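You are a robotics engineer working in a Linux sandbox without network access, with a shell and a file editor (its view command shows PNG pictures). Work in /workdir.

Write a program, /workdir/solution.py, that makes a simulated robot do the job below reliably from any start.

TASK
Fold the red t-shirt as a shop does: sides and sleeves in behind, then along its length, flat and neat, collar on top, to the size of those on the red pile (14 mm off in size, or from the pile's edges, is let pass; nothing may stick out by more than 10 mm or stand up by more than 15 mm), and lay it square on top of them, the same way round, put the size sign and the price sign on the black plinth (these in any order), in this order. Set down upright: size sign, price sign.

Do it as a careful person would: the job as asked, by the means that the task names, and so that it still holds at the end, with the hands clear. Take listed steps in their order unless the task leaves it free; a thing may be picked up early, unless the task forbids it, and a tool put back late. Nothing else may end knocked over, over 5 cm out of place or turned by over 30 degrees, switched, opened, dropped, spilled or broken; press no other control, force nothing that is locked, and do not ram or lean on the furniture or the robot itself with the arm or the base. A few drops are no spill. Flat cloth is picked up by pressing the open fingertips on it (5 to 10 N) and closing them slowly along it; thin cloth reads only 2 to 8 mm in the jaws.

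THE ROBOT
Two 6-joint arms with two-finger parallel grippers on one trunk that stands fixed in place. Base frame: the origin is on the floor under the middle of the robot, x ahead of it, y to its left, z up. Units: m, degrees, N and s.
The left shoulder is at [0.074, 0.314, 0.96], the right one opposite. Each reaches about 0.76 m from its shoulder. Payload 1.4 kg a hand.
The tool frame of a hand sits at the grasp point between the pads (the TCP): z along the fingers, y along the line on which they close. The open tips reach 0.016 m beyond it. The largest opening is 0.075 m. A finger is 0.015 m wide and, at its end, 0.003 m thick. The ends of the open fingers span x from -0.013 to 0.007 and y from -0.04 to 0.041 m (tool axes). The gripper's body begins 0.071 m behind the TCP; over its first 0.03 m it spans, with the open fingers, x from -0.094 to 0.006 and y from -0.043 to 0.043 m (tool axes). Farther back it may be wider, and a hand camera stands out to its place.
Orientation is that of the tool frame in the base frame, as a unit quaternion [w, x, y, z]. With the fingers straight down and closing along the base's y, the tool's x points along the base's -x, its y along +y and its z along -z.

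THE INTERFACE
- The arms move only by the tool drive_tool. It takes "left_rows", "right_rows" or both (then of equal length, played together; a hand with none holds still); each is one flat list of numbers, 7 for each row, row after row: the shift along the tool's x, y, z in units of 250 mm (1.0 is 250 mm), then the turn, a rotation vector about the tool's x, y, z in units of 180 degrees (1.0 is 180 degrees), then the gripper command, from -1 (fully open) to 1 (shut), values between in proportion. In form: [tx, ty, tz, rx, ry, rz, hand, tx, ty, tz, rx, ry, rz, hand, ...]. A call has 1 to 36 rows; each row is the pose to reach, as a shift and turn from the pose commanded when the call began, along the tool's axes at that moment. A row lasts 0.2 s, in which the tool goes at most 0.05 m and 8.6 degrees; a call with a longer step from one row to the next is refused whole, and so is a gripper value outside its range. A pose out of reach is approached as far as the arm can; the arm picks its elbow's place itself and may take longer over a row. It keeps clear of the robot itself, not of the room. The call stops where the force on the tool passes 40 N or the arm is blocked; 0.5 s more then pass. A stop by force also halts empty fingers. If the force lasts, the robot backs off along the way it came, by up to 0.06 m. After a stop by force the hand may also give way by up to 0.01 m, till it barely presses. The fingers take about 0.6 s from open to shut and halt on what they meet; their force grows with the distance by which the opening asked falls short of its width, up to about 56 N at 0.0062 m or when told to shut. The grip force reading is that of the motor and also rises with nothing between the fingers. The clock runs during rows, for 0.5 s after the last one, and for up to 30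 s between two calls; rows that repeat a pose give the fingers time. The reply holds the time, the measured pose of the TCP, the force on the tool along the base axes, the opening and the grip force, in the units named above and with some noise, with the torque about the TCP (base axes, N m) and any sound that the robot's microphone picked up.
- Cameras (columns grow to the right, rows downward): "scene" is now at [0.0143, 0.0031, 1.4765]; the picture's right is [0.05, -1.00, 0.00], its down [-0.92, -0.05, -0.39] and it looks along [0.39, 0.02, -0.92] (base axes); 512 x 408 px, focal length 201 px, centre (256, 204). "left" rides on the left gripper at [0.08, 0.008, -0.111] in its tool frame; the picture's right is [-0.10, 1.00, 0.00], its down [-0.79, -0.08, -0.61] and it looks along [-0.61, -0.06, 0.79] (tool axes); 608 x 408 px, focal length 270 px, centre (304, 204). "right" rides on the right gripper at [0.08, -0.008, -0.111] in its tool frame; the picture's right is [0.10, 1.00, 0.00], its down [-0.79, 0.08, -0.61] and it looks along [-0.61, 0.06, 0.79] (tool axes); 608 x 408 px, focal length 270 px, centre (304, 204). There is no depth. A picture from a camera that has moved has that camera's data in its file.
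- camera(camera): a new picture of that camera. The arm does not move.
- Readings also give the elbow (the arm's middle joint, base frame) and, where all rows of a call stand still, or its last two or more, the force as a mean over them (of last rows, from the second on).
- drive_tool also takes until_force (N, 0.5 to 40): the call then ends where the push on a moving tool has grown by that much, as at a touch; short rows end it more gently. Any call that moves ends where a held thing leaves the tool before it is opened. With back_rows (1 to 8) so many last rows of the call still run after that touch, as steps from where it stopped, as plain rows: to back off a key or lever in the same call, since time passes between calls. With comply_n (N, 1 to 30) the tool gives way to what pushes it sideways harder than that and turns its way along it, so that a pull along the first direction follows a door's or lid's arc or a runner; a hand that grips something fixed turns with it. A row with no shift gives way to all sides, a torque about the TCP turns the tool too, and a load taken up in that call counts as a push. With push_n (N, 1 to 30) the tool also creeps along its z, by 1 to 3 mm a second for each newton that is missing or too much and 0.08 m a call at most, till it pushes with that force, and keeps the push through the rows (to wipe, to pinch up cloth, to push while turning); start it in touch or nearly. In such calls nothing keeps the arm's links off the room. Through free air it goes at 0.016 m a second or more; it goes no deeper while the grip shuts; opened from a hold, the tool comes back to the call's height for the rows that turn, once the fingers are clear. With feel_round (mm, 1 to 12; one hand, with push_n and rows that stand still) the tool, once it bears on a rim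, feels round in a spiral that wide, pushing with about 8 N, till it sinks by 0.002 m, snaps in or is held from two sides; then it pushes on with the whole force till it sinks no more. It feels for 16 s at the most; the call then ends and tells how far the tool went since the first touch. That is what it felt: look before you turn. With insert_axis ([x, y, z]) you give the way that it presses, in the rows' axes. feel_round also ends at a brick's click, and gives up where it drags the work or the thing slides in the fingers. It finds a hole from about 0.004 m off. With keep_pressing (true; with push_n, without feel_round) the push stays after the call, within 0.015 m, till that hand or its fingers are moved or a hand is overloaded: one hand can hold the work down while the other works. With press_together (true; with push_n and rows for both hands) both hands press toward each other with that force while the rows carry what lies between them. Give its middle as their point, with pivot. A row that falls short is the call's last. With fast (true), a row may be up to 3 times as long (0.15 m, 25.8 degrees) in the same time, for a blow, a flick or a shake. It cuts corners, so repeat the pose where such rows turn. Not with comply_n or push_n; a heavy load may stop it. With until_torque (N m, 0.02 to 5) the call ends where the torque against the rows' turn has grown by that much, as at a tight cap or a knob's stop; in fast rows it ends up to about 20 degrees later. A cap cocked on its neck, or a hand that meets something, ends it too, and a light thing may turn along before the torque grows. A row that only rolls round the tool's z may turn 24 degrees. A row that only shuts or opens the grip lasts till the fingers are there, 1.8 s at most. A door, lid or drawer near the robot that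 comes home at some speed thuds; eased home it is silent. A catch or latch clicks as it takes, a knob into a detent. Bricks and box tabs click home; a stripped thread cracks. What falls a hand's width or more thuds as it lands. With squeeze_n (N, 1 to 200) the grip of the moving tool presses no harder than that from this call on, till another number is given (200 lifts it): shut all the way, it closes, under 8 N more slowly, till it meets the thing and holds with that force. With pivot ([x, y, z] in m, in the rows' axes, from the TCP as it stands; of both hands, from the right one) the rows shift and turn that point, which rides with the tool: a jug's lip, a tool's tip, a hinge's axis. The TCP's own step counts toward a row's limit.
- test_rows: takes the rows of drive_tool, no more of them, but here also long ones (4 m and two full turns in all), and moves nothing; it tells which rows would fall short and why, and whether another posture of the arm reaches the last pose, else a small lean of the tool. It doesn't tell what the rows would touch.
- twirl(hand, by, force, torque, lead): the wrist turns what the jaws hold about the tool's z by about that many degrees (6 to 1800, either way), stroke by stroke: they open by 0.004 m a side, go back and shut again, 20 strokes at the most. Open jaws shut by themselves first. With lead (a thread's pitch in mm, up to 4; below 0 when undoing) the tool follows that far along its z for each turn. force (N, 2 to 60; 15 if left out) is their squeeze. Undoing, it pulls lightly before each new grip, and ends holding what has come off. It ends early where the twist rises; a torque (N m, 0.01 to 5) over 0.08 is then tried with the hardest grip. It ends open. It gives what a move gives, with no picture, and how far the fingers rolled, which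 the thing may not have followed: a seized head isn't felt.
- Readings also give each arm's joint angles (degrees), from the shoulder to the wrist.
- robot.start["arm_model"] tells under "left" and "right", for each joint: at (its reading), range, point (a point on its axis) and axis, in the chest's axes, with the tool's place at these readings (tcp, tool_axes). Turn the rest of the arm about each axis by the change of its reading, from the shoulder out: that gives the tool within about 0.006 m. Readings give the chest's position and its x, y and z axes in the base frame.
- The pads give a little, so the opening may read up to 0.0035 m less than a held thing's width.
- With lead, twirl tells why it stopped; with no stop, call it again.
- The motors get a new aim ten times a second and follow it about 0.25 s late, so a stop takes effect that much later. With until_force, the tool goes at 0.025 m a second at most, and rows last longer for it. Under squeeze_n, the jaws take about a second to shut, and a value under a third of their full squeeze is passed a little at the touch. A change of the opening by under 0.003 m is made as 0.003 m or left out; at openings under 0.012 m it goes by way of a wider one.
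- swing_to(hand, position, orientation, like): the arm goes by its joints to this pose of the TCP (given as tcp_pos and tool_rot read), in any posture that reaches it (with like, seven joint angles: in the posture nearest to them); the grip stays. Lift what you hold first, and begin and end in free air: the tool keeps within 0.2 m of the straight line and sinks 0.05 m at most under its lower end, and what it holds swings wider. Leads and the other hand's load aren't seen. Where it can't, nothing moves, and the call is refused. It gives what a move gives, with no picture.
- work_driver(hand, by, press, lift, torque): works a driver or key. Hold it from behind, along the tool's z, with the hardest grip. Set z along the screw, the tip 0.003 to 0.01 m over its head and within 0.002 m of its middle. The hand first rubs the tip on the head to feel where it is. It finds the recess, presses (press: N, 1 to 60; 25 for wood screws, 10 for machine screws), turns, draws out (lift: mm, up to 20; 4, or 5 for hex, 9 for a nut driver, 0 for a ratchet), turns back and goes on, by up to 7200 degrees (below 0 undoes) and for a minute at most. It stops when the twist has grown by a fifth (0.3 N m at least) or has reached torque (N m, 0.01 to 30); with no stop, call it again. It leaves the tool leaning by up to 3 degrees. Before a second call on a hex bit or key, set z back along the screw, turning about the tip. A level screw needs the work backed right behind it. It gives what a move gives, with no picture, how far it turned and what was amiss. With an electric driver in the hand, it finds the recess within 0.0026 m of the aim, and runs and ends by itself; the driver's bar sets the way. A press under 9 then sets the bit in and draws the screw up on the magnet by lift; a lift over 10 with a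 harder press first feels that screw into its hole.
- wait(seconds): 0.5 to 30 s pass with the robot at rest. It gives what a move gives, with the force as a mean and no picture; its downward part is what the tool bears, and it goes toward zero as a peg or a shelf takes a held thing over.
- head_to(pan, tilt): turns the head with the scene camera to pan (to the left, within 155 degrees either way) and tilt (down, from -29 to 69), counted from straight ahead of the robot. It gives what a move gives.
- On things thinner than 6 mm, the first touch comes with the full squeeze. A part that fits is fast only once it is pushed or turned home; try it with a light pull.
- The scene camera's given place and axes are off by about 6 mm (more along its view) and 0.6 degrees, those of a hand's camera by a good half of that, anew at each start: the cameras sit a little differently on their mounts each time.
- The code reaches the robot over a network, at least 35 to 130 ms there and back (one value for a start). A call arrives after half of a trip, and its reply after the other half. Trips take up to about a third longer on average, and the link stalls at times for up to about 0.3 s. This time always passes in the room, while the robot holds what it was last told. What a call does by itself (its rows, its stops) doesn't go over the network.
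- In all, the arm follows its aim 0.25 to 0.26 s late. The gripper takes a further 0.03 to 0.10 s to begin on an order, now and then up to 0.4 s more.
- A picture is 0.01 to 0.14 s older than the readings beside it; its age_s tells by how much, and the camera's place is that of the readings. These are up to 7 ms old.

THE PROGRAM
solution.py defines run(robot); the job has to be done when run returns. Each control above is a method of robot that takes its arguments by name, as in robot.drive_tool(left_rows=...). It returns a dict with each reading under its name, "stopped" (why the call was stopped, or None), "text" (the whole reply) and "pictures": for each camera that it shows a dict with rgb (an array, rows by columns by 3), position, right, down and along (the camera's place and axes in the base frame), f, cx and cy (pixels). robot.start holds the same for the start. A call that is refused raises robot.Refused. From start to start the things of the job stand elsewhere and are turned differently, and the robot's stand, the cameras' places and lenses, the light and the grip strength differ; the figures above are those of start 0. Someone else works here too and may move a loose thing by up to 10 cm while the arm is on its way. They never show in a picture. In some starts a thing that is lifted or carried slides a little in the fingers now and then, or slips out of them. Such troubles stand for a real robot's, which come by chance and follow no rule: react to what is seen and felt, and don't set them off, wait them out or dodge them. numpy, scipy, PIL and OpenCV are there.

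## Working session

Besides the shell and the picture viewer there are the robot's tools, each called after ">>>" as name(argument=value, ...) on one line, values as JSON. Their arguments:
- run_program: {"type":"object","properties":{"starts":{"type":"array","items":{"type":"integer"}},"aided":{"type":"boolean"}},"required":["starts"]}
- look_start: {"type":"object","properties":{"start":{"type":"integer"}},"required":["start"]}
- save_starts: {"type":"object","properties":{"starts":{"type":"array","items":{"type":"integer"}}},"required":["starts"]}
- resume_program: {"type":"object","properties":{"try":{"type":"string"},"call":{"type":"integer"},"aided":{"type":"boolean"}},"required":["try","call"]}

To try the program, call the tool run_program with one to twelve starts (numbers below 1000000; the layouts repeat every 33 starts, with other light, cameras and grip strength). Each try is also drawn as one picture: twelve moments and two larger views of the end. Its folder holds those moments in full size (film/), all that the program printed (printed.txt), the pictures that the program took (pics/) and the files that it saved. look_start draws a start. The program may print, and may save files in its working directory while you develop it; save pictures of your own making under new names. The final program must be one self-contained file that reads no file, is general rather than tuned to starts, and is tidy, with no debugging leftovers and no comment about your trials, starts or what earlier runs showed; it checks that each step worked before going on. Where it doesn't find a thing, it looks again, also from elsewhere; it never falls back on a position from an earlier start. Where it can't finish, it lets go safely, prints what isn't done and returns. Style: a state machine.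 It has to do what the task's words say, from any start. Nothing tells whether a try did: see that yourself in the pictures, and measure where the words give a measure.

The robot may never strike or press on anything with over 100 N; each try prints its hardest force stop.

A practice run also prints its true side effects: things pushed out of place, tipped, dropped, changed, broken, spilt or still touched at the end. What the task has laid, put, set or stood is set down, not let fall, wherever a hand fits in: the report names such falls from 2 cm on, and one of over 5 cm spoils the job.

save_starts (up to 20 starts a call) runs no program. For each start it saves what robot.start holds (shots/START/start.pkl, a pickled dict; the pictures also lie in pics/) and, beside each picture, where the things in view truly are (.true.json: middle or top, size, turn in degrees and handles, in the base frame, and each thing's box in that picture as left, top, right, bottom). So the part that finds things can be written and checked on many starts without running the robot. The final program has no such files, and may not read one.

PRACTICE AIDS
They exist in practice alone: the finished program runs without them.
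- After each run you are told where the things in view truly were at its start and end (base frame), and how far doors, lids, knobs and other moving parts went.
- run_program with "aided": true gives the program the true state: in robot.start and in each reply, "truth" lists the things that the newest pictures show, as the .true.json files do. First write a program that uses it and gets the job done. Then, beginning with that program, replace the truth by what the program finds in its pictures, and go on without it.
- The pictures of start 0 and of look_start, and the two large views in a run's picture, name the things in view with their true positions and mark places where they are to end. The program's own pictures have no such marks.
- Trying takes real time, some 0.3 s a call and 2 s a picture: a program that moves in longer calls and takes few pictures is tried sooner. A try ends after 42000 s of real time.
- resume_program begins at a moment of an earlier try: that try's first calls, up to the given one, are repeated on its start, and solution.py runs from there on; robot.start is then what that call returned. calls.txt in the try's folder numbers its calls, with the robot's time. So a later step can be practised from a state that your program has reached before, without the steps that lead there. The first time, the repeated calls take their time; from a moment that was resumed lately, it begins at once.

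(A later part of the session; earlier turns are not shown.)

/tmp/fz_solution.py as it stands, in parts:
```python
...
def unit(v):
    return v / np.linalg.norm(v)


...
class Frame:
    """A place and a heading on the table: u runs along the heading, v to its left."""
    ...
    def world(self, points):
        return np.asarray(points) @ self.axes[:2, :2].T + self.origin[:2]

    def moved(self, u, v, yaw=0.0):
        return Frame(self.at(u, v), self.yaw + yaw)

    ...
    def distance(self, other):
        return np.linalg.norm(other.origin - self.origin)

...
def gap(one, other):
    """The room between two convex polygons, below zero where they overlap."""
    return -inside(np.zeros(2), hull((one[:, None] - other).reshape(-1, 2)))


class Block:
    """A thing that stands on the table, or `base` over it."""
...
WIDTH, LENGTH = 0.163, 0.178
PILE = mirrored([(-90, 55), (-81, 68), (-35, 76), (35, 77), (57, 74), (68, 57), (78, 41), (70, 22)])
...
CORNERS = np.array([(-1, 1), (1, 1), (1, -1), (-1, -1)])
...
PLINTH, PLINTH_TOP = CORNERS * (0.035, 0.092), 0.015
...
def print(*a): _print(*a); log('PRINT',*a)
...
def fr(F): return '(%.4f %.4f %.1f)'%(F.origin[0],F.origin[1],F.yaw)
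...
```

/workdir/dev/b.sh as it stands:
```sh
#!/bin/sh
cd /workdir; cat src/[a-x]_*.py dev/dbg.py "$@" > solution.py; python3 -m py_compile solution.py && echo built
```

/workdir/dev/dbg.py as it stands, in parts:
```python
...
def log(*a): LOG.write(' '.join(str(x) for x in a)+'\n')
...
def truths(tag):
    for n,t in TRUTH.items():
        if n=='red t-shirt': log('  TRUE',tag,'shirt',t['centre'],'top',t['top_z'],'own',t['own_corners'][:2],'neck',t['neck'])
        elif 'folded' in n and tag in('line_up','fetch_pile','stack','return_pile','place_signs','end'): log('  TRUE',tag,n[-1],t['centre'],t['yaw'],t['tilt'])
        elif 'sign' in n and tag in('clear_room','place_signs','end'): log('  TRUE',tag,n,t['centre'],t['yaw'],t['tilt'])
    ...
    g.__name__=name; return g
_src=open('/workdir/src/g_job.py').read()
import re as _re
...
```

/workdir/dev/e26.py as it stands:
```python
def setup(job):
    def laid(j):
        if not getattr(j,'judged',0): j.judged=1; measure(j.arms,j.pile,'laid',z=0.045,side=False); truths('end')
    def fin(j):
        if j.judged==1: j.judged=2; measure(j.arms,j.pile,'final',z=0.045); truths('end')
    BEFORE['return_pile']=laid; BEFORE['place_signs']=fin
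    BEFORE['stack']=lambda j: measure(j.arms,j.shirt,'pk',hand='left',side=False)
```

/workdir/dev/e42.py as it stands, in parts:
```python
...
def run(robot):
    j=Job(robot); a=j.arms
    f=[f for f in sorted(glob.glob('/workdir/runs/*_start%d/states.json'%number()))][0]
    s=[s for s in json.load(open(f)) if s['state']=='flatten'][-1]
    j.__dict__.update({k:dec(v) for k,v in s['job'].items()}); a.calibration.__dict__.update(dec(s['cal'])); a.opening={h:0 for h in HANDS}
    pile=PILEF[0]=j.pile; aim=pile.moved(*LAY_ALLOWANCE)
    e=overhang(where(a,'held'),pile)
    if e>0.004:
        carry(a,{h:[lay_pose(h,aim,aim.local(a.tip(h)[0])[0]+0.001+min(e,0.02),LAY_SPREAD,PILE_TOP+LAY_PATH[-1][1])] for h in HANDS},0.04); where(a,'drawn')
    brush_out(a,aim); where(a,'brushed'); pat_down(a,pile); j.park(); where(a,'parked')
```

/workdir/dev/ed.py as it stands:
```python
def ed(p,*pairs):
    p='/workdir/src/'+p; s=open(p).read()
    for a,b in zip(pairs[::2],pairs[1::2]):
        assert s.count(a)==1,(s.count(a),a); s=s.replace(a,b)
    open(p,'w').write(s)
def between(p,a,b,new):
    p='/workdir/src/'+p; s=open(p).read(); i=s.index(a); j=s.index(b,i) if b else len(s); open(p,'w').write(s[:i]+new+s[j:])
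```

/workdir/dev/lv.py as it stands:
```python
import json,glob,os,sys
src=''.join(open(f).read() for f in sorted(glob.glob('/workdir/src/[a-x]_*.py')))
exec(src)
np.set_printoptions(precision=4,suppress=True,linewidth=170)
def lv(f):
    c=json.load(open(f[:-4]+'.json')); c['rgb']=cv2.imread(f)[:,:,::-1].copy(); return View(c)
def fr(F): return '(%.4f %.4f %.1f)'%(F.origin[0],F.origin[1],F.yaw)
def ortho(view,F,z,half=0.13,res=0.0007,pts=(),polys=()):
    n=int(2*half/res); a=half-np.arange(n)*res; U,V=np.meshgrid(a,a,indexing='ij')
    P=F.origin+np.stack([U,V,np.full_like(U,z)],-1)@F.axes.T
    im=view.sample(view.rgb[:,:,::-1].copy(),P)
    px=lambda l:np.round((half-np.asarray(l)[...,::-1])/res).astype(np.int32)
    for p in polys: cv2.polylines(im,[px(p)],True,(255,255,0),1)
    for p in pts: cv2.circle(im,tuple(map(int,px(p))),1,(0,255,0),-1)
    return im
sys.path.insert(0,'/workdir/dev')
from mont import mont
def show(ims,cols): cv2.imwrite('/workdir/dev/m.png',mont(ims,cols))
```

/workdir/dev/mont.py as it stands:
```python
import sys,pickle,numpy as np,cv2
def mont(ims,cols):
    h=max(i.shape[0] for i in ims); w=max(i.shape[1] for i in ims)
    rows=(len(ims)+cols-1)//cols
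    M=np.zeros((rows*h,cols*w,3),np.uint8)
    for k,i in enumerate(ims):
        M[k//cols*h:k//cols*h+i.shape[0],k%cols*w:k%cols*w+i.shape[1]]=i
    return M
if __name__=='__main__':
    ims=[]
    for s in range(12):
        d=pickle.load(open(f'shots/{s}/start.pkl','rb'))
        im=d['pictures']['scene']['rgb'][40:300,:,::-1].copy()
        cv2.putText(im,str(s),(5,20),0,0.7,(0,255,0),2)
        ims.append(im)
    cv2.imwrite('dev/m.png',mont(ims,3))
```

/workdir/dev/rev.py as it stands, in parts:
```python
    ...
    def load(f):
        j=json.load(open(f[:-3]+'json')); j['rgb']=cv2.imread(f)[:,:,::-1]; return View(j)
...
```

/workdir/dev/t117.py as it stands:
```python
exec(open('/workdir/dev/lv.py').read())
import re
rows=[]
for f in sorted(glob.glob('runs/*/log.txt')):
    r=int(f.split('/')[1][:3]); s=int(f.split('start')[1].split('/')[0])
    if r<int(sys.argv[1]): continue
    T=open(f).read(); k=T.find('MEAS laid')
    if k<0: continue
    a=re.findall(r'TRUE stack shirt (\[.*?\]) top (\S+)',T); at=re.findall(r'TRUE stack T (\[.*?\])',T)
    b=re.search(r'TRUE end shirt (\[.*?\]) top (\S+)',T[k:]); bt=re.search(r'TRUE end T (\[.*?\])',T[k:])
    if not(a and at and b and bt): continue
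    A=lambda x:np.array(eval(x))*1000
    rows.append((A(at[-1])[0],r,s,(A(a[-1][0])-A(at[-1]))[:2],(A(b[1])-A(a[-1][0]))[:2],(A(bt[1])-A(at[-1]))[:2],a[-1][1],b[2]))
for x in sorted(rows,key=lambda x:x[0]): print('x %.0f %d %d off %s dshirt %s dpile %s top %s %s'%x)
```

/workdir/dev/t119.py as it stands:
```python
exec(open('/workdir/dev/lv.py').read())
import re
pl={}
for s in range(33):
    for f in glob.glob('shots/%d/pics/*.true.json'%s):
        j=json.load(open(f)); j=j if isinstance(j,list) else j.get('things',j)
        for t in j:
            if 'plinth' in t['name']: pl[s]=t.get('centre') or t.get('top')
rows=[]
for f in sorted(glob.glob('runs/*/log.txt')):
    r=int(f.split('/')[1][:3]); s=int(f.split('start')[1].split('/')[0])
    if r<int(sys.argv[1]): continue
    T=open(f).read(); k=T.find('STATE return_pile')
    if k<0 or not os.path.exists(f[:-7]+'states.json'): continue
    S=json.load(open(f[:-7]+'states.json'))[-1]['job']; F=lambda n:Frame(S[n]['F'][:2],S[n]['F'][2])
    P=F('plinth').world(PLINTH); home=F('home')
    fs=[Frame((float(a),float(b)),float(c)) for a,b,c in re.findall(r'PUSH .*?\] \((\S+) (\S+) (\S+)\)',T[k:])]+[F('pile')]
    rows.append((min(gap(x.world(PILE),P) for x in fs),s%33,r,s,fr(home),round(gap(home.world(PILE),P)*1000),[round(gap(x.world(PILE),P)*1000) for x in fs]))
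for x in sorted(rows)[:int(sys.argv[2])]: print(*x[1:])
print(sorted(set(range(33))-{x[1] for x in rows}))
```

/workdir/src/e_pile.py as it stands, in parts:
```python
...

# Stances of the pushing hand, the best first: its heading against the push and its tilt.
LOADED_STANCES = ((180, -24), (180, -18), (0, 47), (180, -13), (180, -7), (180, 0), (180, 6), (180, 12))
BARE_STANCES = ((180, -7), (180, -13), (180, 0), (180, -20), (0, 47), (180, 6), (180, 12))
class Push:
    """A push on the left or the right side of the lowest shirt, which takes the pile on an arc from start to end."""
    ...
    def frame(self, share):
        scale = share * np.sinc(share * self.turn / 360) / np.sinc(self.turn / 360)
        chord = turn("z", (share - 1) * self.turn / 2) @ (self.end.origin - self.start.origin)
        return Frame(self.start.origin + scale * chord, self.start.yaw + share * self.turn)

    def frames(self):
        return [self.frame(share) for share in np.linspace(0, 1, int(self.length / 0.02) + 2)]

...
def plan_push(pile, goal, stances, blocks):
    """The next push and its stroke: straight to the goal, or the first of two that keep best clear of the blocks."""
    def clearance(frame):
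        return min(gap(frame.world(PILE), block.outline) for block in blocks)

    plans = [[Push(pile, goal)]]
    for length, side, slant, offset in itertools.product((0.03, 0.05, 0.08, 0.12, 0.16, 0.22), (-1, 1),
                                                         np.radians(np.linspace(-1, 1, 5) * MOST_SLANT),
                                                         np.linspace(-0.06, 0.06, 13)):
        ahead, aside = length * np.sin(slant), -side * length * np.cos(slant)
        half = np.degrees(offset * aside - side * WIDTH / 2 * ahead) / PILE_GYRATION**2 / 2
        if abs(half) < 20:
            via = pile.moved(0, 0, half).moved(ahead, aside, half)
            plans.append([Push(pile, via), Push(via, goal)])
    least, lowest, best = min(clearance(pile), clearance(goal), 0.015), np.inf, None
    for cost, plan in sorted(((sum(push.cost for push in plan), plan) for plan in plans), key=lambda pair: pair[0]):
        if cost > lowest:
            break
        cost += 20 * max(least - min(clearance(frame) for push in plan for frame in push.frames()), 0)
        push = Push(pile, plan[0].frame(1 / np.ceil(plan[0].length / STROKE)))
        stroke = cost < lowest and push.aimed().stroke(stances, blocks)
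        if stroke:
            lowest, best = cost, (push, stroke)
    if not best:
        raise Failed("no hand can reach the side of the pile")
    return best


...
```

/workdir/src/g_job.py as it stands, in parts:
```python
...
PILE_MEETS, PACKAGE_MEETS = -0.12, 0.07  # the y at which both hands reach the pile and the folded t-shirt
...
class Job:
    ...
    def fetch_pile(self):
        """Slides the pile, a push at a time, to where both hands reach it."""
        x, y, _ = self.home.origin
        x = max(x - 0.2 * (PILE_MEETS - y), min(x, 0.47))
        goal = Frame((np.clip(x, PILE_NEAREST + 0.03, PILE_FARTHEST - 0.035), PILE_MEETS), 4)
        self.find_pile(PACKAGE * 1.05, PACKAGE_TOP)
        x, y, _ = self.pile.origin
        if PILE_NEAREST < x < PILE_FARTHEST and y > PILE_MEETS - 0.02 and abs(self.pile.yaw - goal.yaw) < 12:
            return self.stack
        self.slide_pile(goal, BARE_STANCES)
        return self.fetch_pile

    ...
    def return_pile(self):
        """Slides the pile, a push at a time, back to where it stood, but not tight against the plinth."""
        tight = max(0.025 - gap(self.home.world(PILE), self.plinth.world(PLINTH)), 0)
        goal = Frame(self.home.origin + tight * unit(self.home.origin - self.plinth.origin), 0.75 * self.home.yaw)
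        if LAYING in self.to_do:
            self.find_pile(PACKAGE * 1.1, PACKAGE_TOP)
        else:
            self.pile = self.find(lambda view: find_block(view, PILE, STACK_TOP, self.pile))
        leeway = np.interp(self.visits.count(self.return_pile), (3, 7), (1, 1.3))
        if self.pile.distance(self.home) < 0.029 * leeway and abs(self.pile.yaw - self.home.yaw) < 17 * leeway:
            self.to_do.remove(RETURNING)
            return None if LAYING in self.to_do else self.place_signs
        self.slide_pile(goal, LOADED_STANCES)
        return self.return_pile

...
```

```bash
cd /workdir && cat > dev/t120.py <<'EOF'
exec(open('/workdir/dev/lv.py').read())
import time
L={22:((0.406,-0.48),-4,(0.265,-0.39)),30:((0.5056,-0.43),1.5,(0.365,-0.34)),23:((0.448,-0.478),-28,(0.265,-0.44)),0:((0.57,-0.278),-15,(0.415,-0.34)),15:((0.4566,-0.411),-6.5,(0.315,-0.34)),8:((0.555,-0.53),-20,(0.415,-0.44)),12:((0.4615,-0.317),7.6,(0.315,-0.34)),18:((0.518,-0.444),18,(0.365,-0.44))}
for s in L:
    for f in glob.glob('shots/%d/pics/*.true.json'%s):
        j=json.load(open(f)); j=j if isinstance(j,list) else j.get('things',j)
        for t in j:
            if 'plinth' in t['name']: L[s]=(*L[s][:2],t.get('centre') or t.get('top'))
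for s,(h,yaw,p) in L.items():
    home=Frame(h,yaw); pl=Frame(p,0); B=[Block(pl,PLINTH,PLINTH_TOP)]; G=lambda F:round(gap(F.world(PILE),B[0].outline)*1000)
    x,y=h; x=max(x-0.2*(PILE_MEETS-y),min(x+0.01,0.52)); goal=Frame((np.clip(x,0.455,0.565),PILE_MEETS),4)
    P=home; out=[]; t0=time.time()
    for k in range(9):
        if 0.425<P.origin[0]<0.6 and P.origin[1]>PILE_MEETS-0.02 and abs(P.yaw-4)<12: break
        push,st=plan_push(P,goal,BARE_STANCES,B); P=push.end; out.append('%s%s g%d/%d'%(st[0][0],'(%.0f %.0f %.0f)'%(*P.origin[:2]*1000,P.yaw),min(map(G,push.frames())),G(P)))
    print(s,'gap',G(home),'fetch',*out); out=[]
    tight=max(0.025-G(home)/1000,0); goal=Frame(home.origin+tight*unit(home.origin-pl.origin),0.75*home.yaw)
    P=P.moved(-0.012,0)
    for k in range(9):
        if P.distance(home)<0.029 and abs(P.yaw-home.yaw)<17: break
        push,st=plan_push(P,goal,LOADED_STANCES,B); P=push.end.moved(-0.004,0,-3); out.append('%s%s g%d/%d'%(st[0][0],'(%.0f %.0f %.0f)'%(*P.origin[:2]*1000,P.yaw),min(map(G,push.frames())),G(P)))
    print('    return',*out,'%.1fs'%(time.time()-t0))
EOF
python3 dev/t120.py; python3 - <<'EOF'
exec(open('/workdir/dev/ed.py').read())
ed('g_job.py','min(x, 0.47))','min(x + 0.01, 0.52))')
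ed('e_pile.py','''    least, lowest, best = min(clearance(pile), clearance(goal), 0.015), np.inf, None
''','''    lowest, best = np.inf, None
''','''        cost += 20 * max(least - min(clearance(frame) for push in plan for frame in push.frames()), 0)
''','''        cost += 20 * max(crowding(frame) for push in plan for frame in push.frames())
''','''    plans = [[Push(pile, goal)]]
''','''    def crowding(frame):
        wanted = min(BERTH, *(room + 0.1 * frame.distance(end) for end, room in ends))
        return max(wanted - clearance(frame), 0)

    ends, plans = [(end, clearance(end)) for end in (pile, goal)], [[Push(pile, goal)]]
''','''
# Stances of the pushing hand''','''BERTH = 0.025  # the room kept from the plinth, against which the pile would wedge

# Stances of the pushing hand''')
ed('g_job.py','tight = max(0.025 - gap','tight = max(BERTH - gap')
EOF
echo; python3 dev/t120.py
```

```text
22 gap 16 fetch r(428 -361 -1) g16/37 r(444 -241 1) g37/56 r(455 -120 4) g56/127
    return r(434 -243 -1) g50/43 r(421 -364 -5) g33/26 r(410 -485 -6) g23/19 0.2s
30 gap 14 fetch r(512 -275 3) g14/21 r(516 -120 4) g21/65
    return r(507 -278 -0) g20/17 r(511 -436 -2) g17/21 0.1s
23 gap 43 fetch r(479 -404 2) g43/88 r(470 -262 3) g84/84 r(458 -120 4) g84/162
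    return r(460 -239 -7) g91/87 r(457 -358 -17) g60/55 r(444 -477 -24) g44/40 0.2s
0 gap 19 fetch r(561 -198 -6) g16/16 r(538 -120 4) g16/55
    return r(551 -197 15) g20/21 r(572 -275 -14) g21/21 0.2s
15 gap 14 fetch r(468 -266 -1) g14/27 r(467 -120 4) g27/66
    return r(462 -268 -3) g23/19 r(462 -416 -8) g19/19 0.1s
8 gap 8 fetch r(576 -453 10) g8/28 r(557 -344 10) g16/16 r(536 -226 10) g16/42 r(520 -120 4) g42/153
    return r(540 -278 19) g22/17 r(570 -407 -1) g17/29 r(565 -538 -18) g25/22 0.3s
12 gap 15 fetch r(465 -218 6) g15/22 r(472 -120 4) g22/38
    return r(461 -220 2) g22/20 r(467 -319 3) g20/25 0.1s
18 gap 15 fetch r(512 -394 -4) g15/18 r(521 -257 -0) g18/46 r(520 -120 4) g46/158
    return r(505 -229 4) g55/51 r(508 -338 6) g22/19 r(524 -445 10) g18/26 0.3s

22 gap 16 fetch r(428 -361 -1) g16/37 r(444 -241 1) g37/56 r(455 -120 4) g56/127
    return r(434 -243 -1) g50/43 r(421 -364 -5) g33/26 r(416 -444 1) g26/25 r(410 -485 -6) g24/19 0.3s
30 gap 14 fetch r(514 -381 -2) g14/23 r(518 -250 1) g23/28 r(516 -120 4) g28/65
    return r(523 -238 -5) g29/29 r(512 -337 -5) g25/18 r(514 -386 -5) g18/20 r(511 -436 -2) g20/21 0.5s
23 gap 43 fetch r(479 -404 2) g43/88 r(470 -262 3) g84/84 r(458 -120 4) g84/162
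    return r(460 -239 -7) g91/87 r(457 -358 -17) g60/55 r(444 -477 -24) g44/40 0.2s
0 gap 19 fetch r(566 -198 20) g19/36 r(538 -120 4) g29/55
    return r(560 -192 10) g26/28 r(572 -275 -14) g27/21 0.2s
15 gap 14 fetch r(464 -382 -2) g14/22 r(469 -251 1) g22/29 r(467 -120 4) g29/66
    return r(454 -151 4) g40/36 r(456 -202 7) g25/21 r(460 -231 2) g21/21 r(463 -260 1) g21/23 r(462 -416 -8) g23/19 0.3s
8 gap 8 fetch r(582 -423 -8) g8/35 r(586 -343 22) g35/38 r(544 -234 13) g32/42 r(520 -120 4) g42/153
    return r(522 -200 19) g61/57 r(529 -230 19) g40/37 r(536 -260 19) g27/20 r(547 -287 18) g20/21 r(556 -315 10) g21/20 r(571 -426 -5) g20/27 r(565 -476 -3) g27/23 r(565 -506 -7) g23/20 0.7s
12 gap 15 fetch r(468 -237 3) g15/26 r(472 -120 4) g26/38
    return r(467 -170 -1) g27/25 r(467 -319 3) g25/25 0.2s
18 gap 15 fetch r(522 -394 13) g15/22 r(518 -364 3) g22/27 r(520 -242 3) g27/54 r(520 -120 4) g54/158
    return r(512 -231 1) g58/54 r(520 -310 -6) g30/25 r(524 -445 11) g24/26 0.5s
```

```bash
cd /workdir && python3 - <<'EOF'
exec(open('/workdir/dev/ed.py').read())
ed('e_pile.py','BERTH = 0.025  # the room kept','BERTH = 0.015  # the least room kept')
ed('g_job.py','tight = max(BERTH - gap','tight = max(BERTH + 0.01 - gap')
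EOF
cat >> dev/t120.py <<'EOF'
print('jammed')
pl=Frame((0.265,-0.39),0); B=[Block(pl,PLINTH,PLINTH_TOP)]; home=Frame((0.406,-0.48),-4); goal=Frame((0.414,-0.485),-3)
for P in (Frame((0.398,-0.25),-2),Frame((0.398,-0.375),-10),Frame((0.398,-0.399),-14),Frame((0.398,-0.437),-14),Frame((0.396,-0.433),-2)):
    out=[fr(P),G(P)]
    for k in range(9):
        if P.distance(home)<0.029 and abs(P.yaw-home.yaw)<17: break
        push,st=plan_push(P,goal,LOADED_STANCES,B); P=push.end.moved(-0.03*push.length,0,-30*push.length); out.append('%s%s g%d/%d'%(st[0][0],'(%.0f %.0f %.0f)'%(*P.origin[:2]*1000,P.yaw),min(map(G,push.frames())),G(P)))
    print(*out)
EOF
python3 dev/t120.py
```

```text
22 gap 16 fetch r(428 -361 -1) g16/37 r(444 -241 1) g37/56 r(455 -120 4) g56/127
    return r(434 -243 -1) g50/43 r(421 -364 -5) g33/26 r(410 -485 -6) g23/19 0.2s
30 gap 14 fetch r(512 -275 3) g14/21 r(516 -120 4) g21/65
    return r(507 -278 -0) g20/17 r(511 -436 -2) g17/21 0.1s
23 gap 43 fetch r(479 -404 2) g43/88 r(470 -262 3) g84/84 r(458 -120 4) g84/162
    return r(460 -239 -7) g91/87 r(457 -358 -17) g60/55 r(444 -477 -24) g44/40 0.2s
0 gap 19 fetch r(561 -198 -6) g16/16 r(538 -120 4) g16/55
    return r(551 -197 15) g20/21 r(572 -275 -14) g21/21 0.2s
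15 gap 14 fetch r(468 -266 -1) g14/27 r(467 -120 4) g27/66
    return r(462 -268 -3) g23/19 r(462 -416 -8) g19/19 0.1s
8 gap 8 fetch r(584 -414 12) g8/35 r(547 -268 8) g19/20 r(520 -120 4) g20/153
    return r(540 -278 19) g22/17 r(570 -407 -1) g17/29 r(565 -538 -18) g25/22 0.3s
12 gap 15 fetch r(465 -218 6) g15/22 r(472 -120 4) g22/38
    return r(461 -220 2) g22/20 r(467 -319 3) g20/25 0.1s
18 gap 15 fetch r(512 -394 -4) g15/18 r(521 -257 -0) g18/46 r(520 -120 4) g46/158
    return r(505 -229 4) g55/51 r(508 -338 6) g22/19 r(524 -445 10) g18/26 0.3s
jammed
(0.3980 -0.2500 -2.0) 6 r(405 -299 -0) g6/14 r(408 -392 -5) g14/14 r(411 -485 -6) g14/21
(0.3980 -0.3750 -10.0) 0 r(411 -485 -6) g0/20
(0.3980 -0.3990 -14.0) -3 r(411 -485 -6) g-3/21
(0.3980 -0.4370 -14.0) -3 r(407 -408 -4) g-3/13 r(412 -485 -5) g13/21
(0.3960 -0.4330 -2.0) 4 r(405 -461 0) g4/15
```

```bash
cd /workdir && grep -n "def camera" -A25 dev/fake.py | head -60; cat >> dev/dbg.py <<'EOF'
_oh=overhang
def overhang(view,pile):
    e=_oh(view,pile); log('  OVERHANG %.0f'%(e*1000)); truths('stack'); return e
EOF
dev/b.sh dev/e26.py
```

```text
22:    def camera(s,camera): o=s.r(); o['pictures'][camera]=s.start['pictures'][camera]; return o
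23-    def drive_tool(s,**kw):
24-        n=set()
25-        for h in HANDS:
26-            if h+'_rows' in kw:
27-                rows=np.array(kw[h+'_rows']).reshape(-1,7); n.add(len(rows)); p0,R0=s.cmd.get(h,s.pose[h]); p,R=p0,R0; assert len(rows)<=36
28-                for r in rows:
29-                    p2,R2=p0+R0@r[:3]*0.25,R0@exp_turn(r[3:6]*np.pi)
30-                    m=3 if kw.get('fast') else 1; assert np.linalg.norm(p2-p)<=0.05*m and np.degrees(np.linalg.norm(log_turn(R.T@R2)))<=8.6*m,'row too long'
31-                    P=Posture(h,p2,R2)
32-                    if P.slack<0.003 or np.any(np.abs(P.joints)>(145,116,172,88,80,117)): log('UNREACHABLE',STATE[0],h,p2,P.joints.round(0),P.slack)
33-                    p,R=p2,R2
34-                s.cmd[h]=s.pose[h]=(p,R); s.w[h]=max((1-rows[-1,6])/2*0.075,W[0])
35-        for h in HANDS:
36-            p,R=s.pose[h]; z=J[0].arms.tip(h,(p,R))[0][2] if J else 9; s.pose[h]=(p+UP*max(0,TABLE-z),R)
37-        assert len(n)==1; s.t+=0.5+0.2*n.pop(); return s.r()
38-J=[]
39-def survey(self):
40-    J.append(self); self.park(); self.shirt=cv(D['shirt']); self.pile=cv(D['pile']); self.plinth=cv(D['plinth']); self.edge=D['edge']+0.003
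41-    self.table=np.array([(self.edge,0.55),(0.9,0.55),(0.9,-0.7),(self.edge,-0.7)]); self.choose_spot(); log('spot',fr(self.spot)); return self.clear_room
42-Job.survey=survey
43-Arms.look=lambda s,c:None
44-Job.find_shirt=Job.find_package=Job.find_pile=lambda *a,**k:None
45-Job.locate_sign=lambda s,v,n:SG[n]
46-print_place=lambda *a:-0.02
47-find_plinth=lambda *a:cv(D['plinth'])
built
```

>>> run_program(starts=[40018,4312,4320,4298,4305,4302,4308,4313,4316,4309,4321,4319], aided=true)

```text
start 40018: the program ran to its end; ended at 715 s after 355 calls; force stops 0; side effects: none; picture: runs/123_start40018/film.png
truly, at the start (base frame, m): red t-shirt middle [0.473, -0.021, 0.742], its own corners (two of the hem, then the upper outer ends) [[0.327, -0.194, 0.742], [0.265, 0.068, 0.745], [0.511, 0.202, 0.743], [0.607, -0.205, 0.743]], the middle of its top edge [0.63, 0.016, 0.742], 100% lying open; size sign middle [0.247, 0.277, 0.761], turned -47.0 degrees; black plinth top [0.265, -0.39, 0.755], turned -90.0 degrees; price sign middle [0.406, 0.27, 0.761], turned -65.0 degrees; folded red t-shirt middle [0.406, -0.48, 0.77], turned -93.0 degrees; folded red t-shirt middle [0.403, -0.48, 0.75], turned -95.0 degrees
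truly, at the end (base frame, m): red t-shirt middle [0.4, -0.484, 0.791], its own corners (two of the hem, then the upper outer ends) [[0.444, -0.491, 0.789], [0.457, -0.536, 0.79], [0.416, -0.42, 0.794], [0.43, -0.519, 0.785]], the middle of its top edge [0.485, -0.5, 0.782], 29% lying open; size sign middle [0.261, -0.433, 0.776], turned -91.0 degrees; black plinth top [0.265, -0.39, 0.755], turned -90.0 degrees; price sign middle [0.261, -0.346, 0.776], turned -91.0 degrees; folded red t-shirt middle [0.405, -0.481, 0.77], turned -100.0 degrees; folded red t-shirt middle [0.403, -0.489, 0.75], turned -98.0 degrees
The job is done.

start 4312: the program ran to its end; ended at 690 s after 334 calls; force stops 0; side effects: none; picture: runs/123_start4312/film.png
truly, at the start (base frame, m): red t-shirt middle [0.473, -0.021, 0.742], its own corners (two of the hem, then the upper outer ends) [[0.327, -0.194, 0.742], [0.265, 0.068, 0.745], [0.511, 0.202, 0.743], [0.607, -0.205, 0.743]], the middle of its top edge [0.63, 0.016, 0.742], 100% lying open; size sign middle [0.247, 0.277, 0.761], turned -47.0 degrees; black plinth top [0.265, -0.39, 0.755], turned -90.0 degrees; price sign middle [0.406, 0.27, 0.761], turned -65.0 degrees; folded red t-shirt middle [0.406, -0.48, 0.77], turned -93.0 degrees; folded red t-shirt middle [0.403, -0.48, 0.75], turned -95.0 degrees
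truly, at the end (base frame, m): red t-shirt middle [0.395, -0.484, 0.791], its own corners (two of the hem, then the upper outer ends) [[0.456, -0.483, 0.79], [0.447, -0.509, 0.789], [0.425, -0.44, 0.797], [0.4, -0.502, 0.789]], the middle of its top edge [0.482, -0.512, 0.782], 29% lying open; size sign middle [0.25, -0.437, 0.776], turned -91.0 degrees; black plinth top [0.265, -0.39, 0.755], turned -90.0 degrees; price sign middle [0.261, -0.35, 0.776], turned -90.0 degrees; folded red t-shirt middle [0.402, -0.483, 0.77], turned -102.0 degrees; folded red t-shirt middle [0.399, -0.492, 0.75], turned -99.0 degrees
The job is done.

start 4320: the program ran to its end; ended at 640 s after 304 calls; force stops 0; side effects: none; picture: runs/123_start4320/film.png
truly, at the start (base frame, m): red t-shirt middle [0.474, 0.036, 0.742], its own corners (two of the hem, then the upper outer ends) [[0.286, -0.092, 0.742], [0.297, 0.177, 0.745], [0.569, 0.241, 0.743], [0.553, -0.177, 0.743]], the middle of its top edge [0.634, 0.029, 0.742], 100% lying open; size sign middle [0.47, 0.286, 0.761], turned -9.0 degrees; black plinth top [0.365, -0.34, 0.755], turned -90.0 degrees; price sign middle [0.569, 0.391, 0.761], turned 51.0 degrees
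truly, at the end (base frame, m): red t-shirt middle [0.515, -0.448, 0.791], its own corners (two of the hem, then the upper outer ends) [[0.569, -0.458, 0.789], [0.575, -0.483, 0.79], [0.535, -0.393, 0.794], [0.534, -0.489, 0.789]], the middle of its top edge [0.593, -0.464, 0.782], 28% lying open; size sign middle [0.359, -0.384, 0.776], turned -90.0 degrees; black plinth top [0.365, -0.34, 0.755], turned -90.0 degrees; price sign middle [0.359, -0.298, 0.776], turned -89.0 degrees; folded red t-shirt middle [0.521, -0.441, 0.77], turned -96.0 degrees; folded red t-shirt middle [0.519, -0.445, 0.75], turned -95.0 degrees
The job is done.

start 4298: the program ran to its end; ended at 695 s after 343 calls; force stops 0; side effects: none; picture: runs/123_start4298/film.png
truly, at the start (base frame, m): red t-shirt middle [0.545, -0.064, 0.742], its own corners (two of the hem, then the upper outer ends) [[0.355, -0.188, 0.742], [0.371, 0.08, 0.745], [0.644, 0.139, 0.743], [0.62, -0.278, 0.743]], the middle of its top edge [0.705, -0.074, 0.742], 100% lying open; size sign middle [0.438, 0.274, 0.761], turned -99.0 degrees; black plinth top [0.415, -0.44, 0.755], turned -90.0 degrees; price sign middle [0.478, 0.122, 0.761], turned 170.0 degrees
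truly, at the end (base frame, m): red t-shirt middle [0.568, -0.525, 0.79], its own corners (two of the hem, then the upper outer ends) [[0.634, -0.541, 0.79], [0.615, -0.582, 0.789], [0.601, -0.494, 0.794], [0.57, -0.559, 0.785]], the middle of its top edge [0.652, -0.559, 0.781], 30% lying open; size sign middle [0.417, -0.398, 0.776], turned 91.0 degrees; black plinth top [0.415, -0.44, 0.755], turned -90.0 degrees; price sign middle [0.419, -0.485, 0.776], turned -90.0 degrees; folded red t-shirt middle [0.572, -0.524, 0.77], turned -109.0 degrees; folded red t-shirt middle [0.571, -0.535, 0.75], turned -105.0 degrees
The job is done.

start 4305: the program ran to its end; ended at 635 s after 318 calls; force stops 0; side effects: none; picture: runs/123_start4305/film.png
truly, at the start (base frame, m): red t-shirt middle [0.465, 0.016, 0.742], its own corners (two of the hem, then the upper outer ends) [[0.294, -0.133, 0.742], [0.272, 0.136, 0.745], [0.535, 0.232, 0.743], [0.569, -0.185, 0.743]], the middle of its top edge [0.625, 0.029, 0.742], 100% lying open; size sign middle [0.387, 0.221, 0.761], turned -12.0 degrees; black plinth top [0.315, -0.34, 0.755], turned -90.0 degrees; price sign middle [0.313, 0.262, 0.761], turned 66.0 degrees
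truly, at the end (base frame, m): red t-shirt middle [0.454, -0.418, 0.791], its own corners (two of the hem, then the upper outer ends) [[0.512, -0.419, 0.79], [0.502, -0.453, 0.791], [0.483, -0.365, 0.795], [0.453, -0.431, 0.785]], the middle of its top edge [0.535, -0.431, 0.782], 28% lying open; size sign middle [0.314, -0.298, 0.776], turned -87.0 degrees; black plinth top [0.315, -0.34, 0.755], turned -90.0 degrees; price sign middle [0.308, -0.383, 0.776], turned -87.0 degrees; folded red t-shirt middle [0.457, -0.414, 0.77], turned -101.0 degrees; folded red t-shirt middle [0.453, -0.423, 0.75], turned -99.0 degrees
The job is done.

start 4302: the program ran to its end; ended at 616 s after 289 calls; force stops 0; side effects: none; picture: runs/123_start4302/film.png
truly, at the start (base frame, m): red t-shirt middle [0.472, 0.08, 0.742], its own corners (two of the hem, then the upper outer ends) [[0.332, -0.098, 0.742], [0.261, 0.162, 0.745], [0.502, 0.305, 0.743], [0.612, -0.099, 0.743]], the middle of its top edge [0.628, 0.122, 0.742], 100% lying open; size sign middle [0.324, 0.356, 0.761], turned -120.0 degrees; black plinth top [0.315, -0.29, 0.755], turned -90.0 degrees; price sign middle [0.452, 0.443, 0.761], turned -40.0 degrees; folded red t-shirt middle [0.466, -0.319, 0.77], turned -82.0 degrees; folded red t-shirt middle [0.464, -0.312, 0.75], turned -85.0 degrees
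truly, at the end (base frame, m): red t-shirt middle [0.46, -0.321, 0.791], its own corners (two of the hem, then the upper outer ends) [[0.52, -0.302, 0.791], [0.525, -0.352, 0.79], [0.5, -0.292, 0.794], [0.457, -0.349, 0.785]], the middle of its top edge [0.544, -0.325, 0.782], 30% lying open; size sign middle [0.315, -0.337, 0.776], turned 92.0 degrees; black plinth top [0.315, -0.29, 0.755], turned -90.0 degrees; price sign middle [0.317, -0.25, 0.776], turned -91.0 degrees; folded red t-shirt middle [0.462, -0.319, 0.77], turned -90.0 degrees; folded red t-shirt middle [0.46, -0.32, 0.75], turned -89.0 degrees
The job is done.

start 4308: the program ran to its end; ended at 679 s after 335 calls; force stops 0; side effects: none; picture: runs/123_start4308/film.png
truly, at the start (base frame, m): red t-shirt middle [0.509, -0.09, 0.742], its own corners (two of the hem, then the upper outer ends) [[0.317, -0.212, 0.742], [0.337, 0.057, 0.745], [0.611, 0.112, 0.743], [0.581, -0.305, 0.743]], the middle of its top edge [0.669, -0.102, 0.742], 100% lying open; size sign middle [0.367, 0.215, 0.761], turned 1.0 degrees; black plinth top [0.365, -0.44, 0.755], turned -90.0 degrees; price sign middle [0.372, 0.287, 0.761], turned 145.0 degrees; folded red t-shirt middle [0.52, -0.454, 0.77], turned -72.0 degrees; folded red t-shirt middle [0.517, -0.447, 0.75], turned -75.0 degrees
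truly, at the end (base frame, m): red t-shirt middle [0.523, -0.458, 0.791], its own corners (two of the hem, then the upper outer ends) [[0.584, -0.455, 0.79], [0.595, -0.481, 0.791], [0.532, -0.4, 0.794], [0.542, -0.482, 0.785]], the middle of its top edge [0.609, -0.454, 0.782], 28% lying open; size sign middle [0.361, -0.396, 0.776], turned -91.0 degrees; black plinth top [0.365, -0.44, 0.755], turned -90.0 degrees; price sign middle [0.36, -0.481, 0.776], turned 88.0 degrees; folded red t-shirt middle [0.529, -0.45, 0.77], turned -89.0 degrees; folded red t-shirt middle [0.529, -0.451, 0.75], turned -87.0 degrees
The job is done.

start 4313: the program ran to its end; ended at 665 s after 325 calls; force stops 0; side effects: none; picture: runs/123_start4313/film.png
truly, at the start (base frame, m): red t-shirt middle [0.458, -0.104, 0.742], its own corners (two of the hem, then the upper outer ends) [[0.282, -0.247, 0.742], [0.269, 0.022, 0.745], [0.535, 0.109, 0.743], [0.555, -0.309, 0.743]], the middle of its top edge [0.618, -0.096, 0.742], 100% lying open; size sign middle [0.339, 0.4, 0.761], turned -74.0 degrees; black plinth top [0.265, -0.44, 0.755], turned -90.0 degrees; price sign middle [0.273, 0.266, 0.761], turned -132.0 degrees
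truly, at the end (base frame, m): red t-shirt middle [0.407, -0.47, 0.791], its own corners (two of the hem, then the upper outer ends) [[0.467, -0.489, 0.792], [0.452, -0.543, 0.788], [0.443, -0.423, 0.797], [0.398, -0.488, 0.785]], the middle of its top edge [0.493, -0.5, 0.783], 30% lying open; size sign middle [0.265, -0.4, 0.776], turned -91.0 degrees; black plinth top [0.265, -0.44, 0.755], turned -90.0 degrees; price sign middle [0.255, -0.485, 0.776], turned 90.0 degrees; folded red t-shirt middle [0.409, -0.471, 0.77], turned -115.0 degrees; folded red t-shirt middle [0.406, -0.479, 0.75], turned -113.0 degrees
The job is done.

start 4316: the program ran to its end; ended at 699 s after 336 calls; force stops 0; side effects: none; picture: runs/123_start4316/film.png
truly, at the start (base frame, m): red t-shirt middle [0.439, -0.088, 0.742], its own corners (two of the hem, then the upper outer ends) [[0.24, -0.197, 0.742], [0.277, 0.07, 0.745], [0.554, 0.107, 0.743], [0.497, -0.308, 0.743]], the middle of its top edge [0.598, -0.111, 0.742], 100% lying open; size sign middle [0.375, 0.163, 0.761], turned -49.0 degrees; black plinth top [0.265, -0.49, 0.755], turned -90.0 degrees; price sign middle [0.565, 0.15, 0.761], turned 113.0 degrees; folded red t-shirt middle [0.443, -0.471, 0.77], turned -123.0 degrees; folded red t-shirt middle [0.44, -0.465, 0.75], turned -125.0 degrees
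truly, at the end (base frame, m): red t-shirt middle [0.414, -0.455, 0.792], its own corners (two of the hem, then the upper outer ends) [[0.472, -0.47, 0.791], [0.457, -0.505, 0.79], [0.456, -0.424, 0.794], [0.412, -0.47, 0.785]], the middle of its top edge [0.495, -0.492, 0.782], 29% lying open; size sign middle [0.256, -0.528, 0.776], turned -90.0 degrees; black plinth top [0.265, -0.49, 0.755], turned -90.0 degrees; price sign middle [0.255, -0.44, 0.776], turned 90.0 degrees; folded red t-shirt middle [0.418, -0.455, 0.77], turned -114.0 degrees; folded red t-shirt middle [0.413, -0.463, 0.75], turned -114.0 degrees
The job is done.

start 4309: the program ran to its end; ended at 745 s after 353 calls; force stops 0; side effects: none; picture: runs/123_start4309/film.png
truly, at the start (base frame, m): red t-shirt middle [0.588, -0.093, 0.742], its own corners (two of the hem, then the upper outer ends) [[0.416, -0.241, 0.742], [0.396, 0.028, 0.745], [0.659, 0.122, 0.743], [0.691, -0.295, 0.743]], the middle of its top edge [0.748, -0.081, 0.742], 100% lying open; size sign middle [0.396, 0.2, 0.761], turned -114.0 degrees; black plinth top [0.415, -0.44, 0.755], turned -90.0 degrees; price sign middle [0.482, 0.339, 0.761], turned 150.0 degrees
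truly, at the end (base frame, m): red t-shirt middle [0.583, -0.469, 0.791], its own corners (two of the hem, then the upper outer ends) [[0.646, -0.452, 0.791], [0.647, -0.496, 0.789], [0.605, -0.419, 0.794], [0.598, -0.502, 0.785]], the middle of its top edge [0.664, -0.442, 0.782], 29% lying open; size sign middle [0.415, -0.481, 0.776], turned 91.0 degrees; black plinth top [0.415, -0.44, 0.755], turned -90.0 degrees; price sign middle [0.416, -0.394, 0.776], turned 90.0 degrees
The job is done.

start 4321: the program ran to its end; ended at 624 s after 307 calls; force stops 0; side effects: none; picture: runs/123_start4321/film.png
truly, at the start (base frame, m): red t-shirt middle [0.51, 0.028, 0.742], its own corners (two of the hem, then the upper outer ends) [[0.32, -0.097, 0.742], [0.335, 0.172, 0.745], [0.609, 0.232, 0.743], [0.586, -0.186, 0.743]], the middle of its top edge [0.67, 0.019, 0.742], 100% lying open; size sign middle [0.4, 0.465, 0.761], turned -28.0 degrees; black plinth top [0.365, -0.34, 0.755], turned -90.0 degrees; price sign middle [0.527, 0.283, 0.761], turned 75.0 degrees; folded red t-shirt middle [0.522, -0.304, 0.77], turned -96.0 degrees; folded red t-shirt middle [0.518, -0.306, 0.75], turned -99.0 degrees
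truly, at the end (base frame, m): red t-shirt middle [0.523, -0.306, 0.791], its own corners (two of the hem, then the upper outer ends) [[0.589, -0.291, 0.789], [0.58, -0.33, 0.789], [0.56, -0.272, 0.794], [0.52, -0.357, 0.791]], the middle of its top edge [0.612, -0.311, 0.769], 28% lying open; size sign middle [0.367, -0.298, 0.776], turned -89.0 degrees; black plinth top [0.365, -0.34, 0.755], turned -90.0 degrees; price sign middle [0.368, -0.384, 0.776], turned -90.0 degrees
The job is done.

start 4319: the program ran to its end; ended at 616 s after 299 calls; force stops 0; side effects: none; picture: runs/123_start4319/film.png
truly, at the start (base frame, m): red t-shirt middle [0.433, 0.02, 0.742], its own corners (two of the hem, then the upper outer ends) [[0.256, -0.122, 0.742], [0.245, 0.147, 0.745], [0.511, 0.233, 0.743], [0.529, -0.185, 0.743]], the middle of its top edge [0.593, 0.027, 0.742], 100% lying open; size sign middle [0.266, 0.311, 0.761], turned 3.0 degrees; black plinth top [0.265, -0.39, 0.755], turned -90.0 degrees; price sign middle [0.389, 0.278, 0.761], turned 78.0 degrees
truly, at the end (base frame, m): red t-shirt middle [0.453, -0.432, 0.791], its own corners (two of the hem, then the upper outer ends) [[0.515, -0.45, 0.791], [0.496, -0.481, 0.789], [0.492, -0.404, 0.795], [0.446, -0.463, 0.785]], the middle of its top edge [0.538, -0.468, 0.785], 30% lying open; size sign middle [0.267, -0.43, 0.776], turned -90.0 degrees; black plinth top [0.265, -0.39, 0.755], turned -90.0 degrees; price sign middle [0.267, -0.343, 0.776], turned -90.0 degrees; folded red t-shirt middle [0.453, -0.432, 0.77], turned -113.0 degrees; folded red t-shirt middle [0.451, -0.44, 0.75], turned -112.0 degrees
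The job is done.
```

```bash
cd /workdir; for d in runs/123_*; do echo -n "${d#*start} "; grep -h OVERHANG $d/log.txt | tr -d '\n'; grep -h "TRUE stack shirt" $d/log.txt | cut -c20-42 | tr -d '\n'; grep -h "TRUE stack T" $d/log.txt | tail -1 | cut -c13-50; done; python3 dev/t118.py 123; python3 dev/t119.py 123 12;  python3 dev/t117.py 123; cat > dev/t121.py <<'EOF'
exec(open('/workdir/dev/lv.py').read())
ims=[]
for d in sorted(glob.glob('runs/%s_*'%sys.argv[1])):
    S=[s for s in json.load(open(d+'/states.json')) if s['state']=='flatten'][-1]['job']; P=Frame(S['pile']['F'][:2],S['pile']['F'][2])
    im=ortho(lv(glob.glob(d+'/v*_laidtop_r.png')[0]),P,0.05,half=0.125,res=0.0008,polys=[CORNERS*(LENGTH,WIDTH)/2]); cv2.putText(im,d.split('start')[-1],(3,14),0,0.5,(0,90,0),1); ims.append(im)
show(ims,6)
EOF
python3 dev/t121.py 123
```

```text
40018   OVERHANG 2[0.443, -0.108, 0.796] [0.446, -0.107, 0.793]  T [0.45, -0.104, 0.77] -87.0 0
4298   OVERHANG 1[0.51, -0.116, 0.795] t[0.513, -0.115, 0.792]  T [0.517, -0.114, 0.77] -86.0 0
4302   OVERHANG 1[0.451, -0.124, 0.795] [0.456, -0.123, 0.792]  T [0.457, -0.121, 0.77] -86.0 0
4305   OVERHANG -3[0.444, -0.127, 0.796] [0.446, -0.127, 0.793]  T [0.449, -0.123, 0.77] -86.0 0
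4308   OVERHANG 5[0.502, -0.142, 0.795] [0.508, -0.142, 0.792]  T [0.513, -0.134, 0.77] -86.0 0
4309   OVERHANG 2[0.525, -0.121, 0.795] [0.528, -0.12, 0.792] t T [0.534, -0.12, 0.77] -81.0 0
4312   OVERHANG -2[0.429, -0.125, 0.796] [0.429, -0.125, 0.793]  T [0.435, -0.122, 0.77] -89.0 0
4313   OVERHANG 6[0.425, -0.128, 0.795] [0.434, -0.128, 0.793]  T [0.437, -0.128, 0.77] -85.0 0
4316   OVERHANG 2[0.434, -0.13, 0.796] t[0.436, -0.129, 0.793]  T [0.44, -0.128, 0.77] -83.0 0
4319   OVERHANG -3[0.467, -0.124, 0.795] [0.47, -0.123, 0.792] t T [0.47, -0.123, 0.77] -84.0 0
4320   OVERHANG -2[0.497, -0.137, 0.796] [0.499, -0.137, 0.792]  T [0.503, -0.131, 0.77] -85.0 0
4321   OVERHANG -4[0.501, -0.125, 0.796] [0.505, -0.125, 0.792]  T [0.5, -0.121, 0.77] -80.0 0
[  -6   84  170  123 4312  432  -88  -86  -88   39]
[  -6   78  172  123 4309  520  -86  -84  -88   32]
[  -6   79  170  123 4308  509  -87  -87  -86   44]
[  -4   75  164  123 4320  502  -87  -86  -86   35]
[  -4   85  174  123 4316  441  -89  -89  -89   38]
[   -4    82   174   123 40018   448   -86   -99   -86    34]
[  -4   86  174  123 4298  505  -85  -82  -88   27]
[  -3   79  169  123 4305  446  -84  -85  -84   36]
[  -3   88  170  123 4313  452  -84  -84  -84   32]
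[  -1   83  171  123 4302  449  -83  -82  -84   33]
[   0   92  164  123 4319  459  -83  -98  -84   33]
[   4   93  171  123 4321  514 -102 -102  -79   28]
-0.5492390334169814 -86.99999999999999 4.8819395052922765 6.842801578296763
-0.6104041387270367 -88.66666666666664 6.674994798166934 8.682266671111924
0.8821720687268567 -85.49999999999999 2.629955639676589 1.3327477109346164
23 123 4313 (0.4490 -0.4788 -28.6) 29 [150, 73, 39, 9]
15 123 4305 (0.4568 -0.4117 -7.6) 9 [52, 27, 14]
26 123 4316 (0.4431 -0.4673 -33.3) 38 [188, 113, 46, 15]
22 123 4312 (0.4040 -0.4820 -3.4) 19 [112, 50, 24, 15]
22 123 40018 (0.4042 -0.4801 -2.4) 19 [139, 81, 51, 22, 23]
12 123 4302 (0.4589 -0.3207 7.4) 23 [29, 27, 28]
8 123 4298 (0.5546 -0.5308 -19.5) 19 [160, 52, 42, 30]
31 123 4321 (0.5367 -0.3046 -5.3) 32 [61, 34, 33]
30 123 4320 (0.5010 -0.4296 1.1) 15 [51, 33, 36]
18 123 4308 (0.5151 -0.4431 18.1) 17 [137, 53, 47, 34]
19 123 4309 (0.5518 -0.4575 35.3) 11 [143, 45, 41, 39, 37, 39]
29 123 4319 (0.4495 -0.4370 -21.7) 56 [139, 101, 50]
[0, 1, 2, 3, 4, 5, 6, 7, 9, 10, 11, 13, 14, 16, 17, 20, 21, 24, 25, 27, 28, 32]
x 435 123 4312 off [-6. -3.] dshirt [0. 0.] dpile [0. 0.] top 0.82 0.808
x 437 123 4313 off [-3.  0.] dshirt [0. 0.] dpile [0. 0.] top 0.819 0.807
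x 440 123 4316 off [-4. -1.] dshirt [ 0. -1.] dpile [0. 0.] top 0.817 0.809
x 449 123 4305 off [-3. -4.] dshirt [0. 0.] dpile [0. 0.] top 0.813 0.808
x 450 123 40018 off [-4. -3.] dshirt [0. 0.] dpile [0. 0.] top 0.814 0.807
x 457 123 4302 off [-1. -2.] dshirt [0. 0.] dpile [0. 0.] top 0.816 0.807
x 470 123 4319 off [0. 0.] dshirt [0. 0.] dpile [0. 0.] top 0.812 0.807
x 500 123 4321 off [ 5. -4.] dshirt [0. 0.] dpile [0. 0.] top 0.817 0.809
x 503 123 4320 off [-4. -6.] dshirt [0. 1.] dpile [0. 0.] top 0.819 0.811
x 513 123 4308 off [-5. -8.] dshirt [0. 0.] dpile [0. 0.] top 0.813 0.809
x 517 123 4298 off [-4. -1.] dshirt [0. 0.] dpile [0. 0.] top 0.814 0.806
x 534 123 4309 off [-6.  0.] dshirt [0. 0.] dpile [0. 0.] top 0.815 0.81
```

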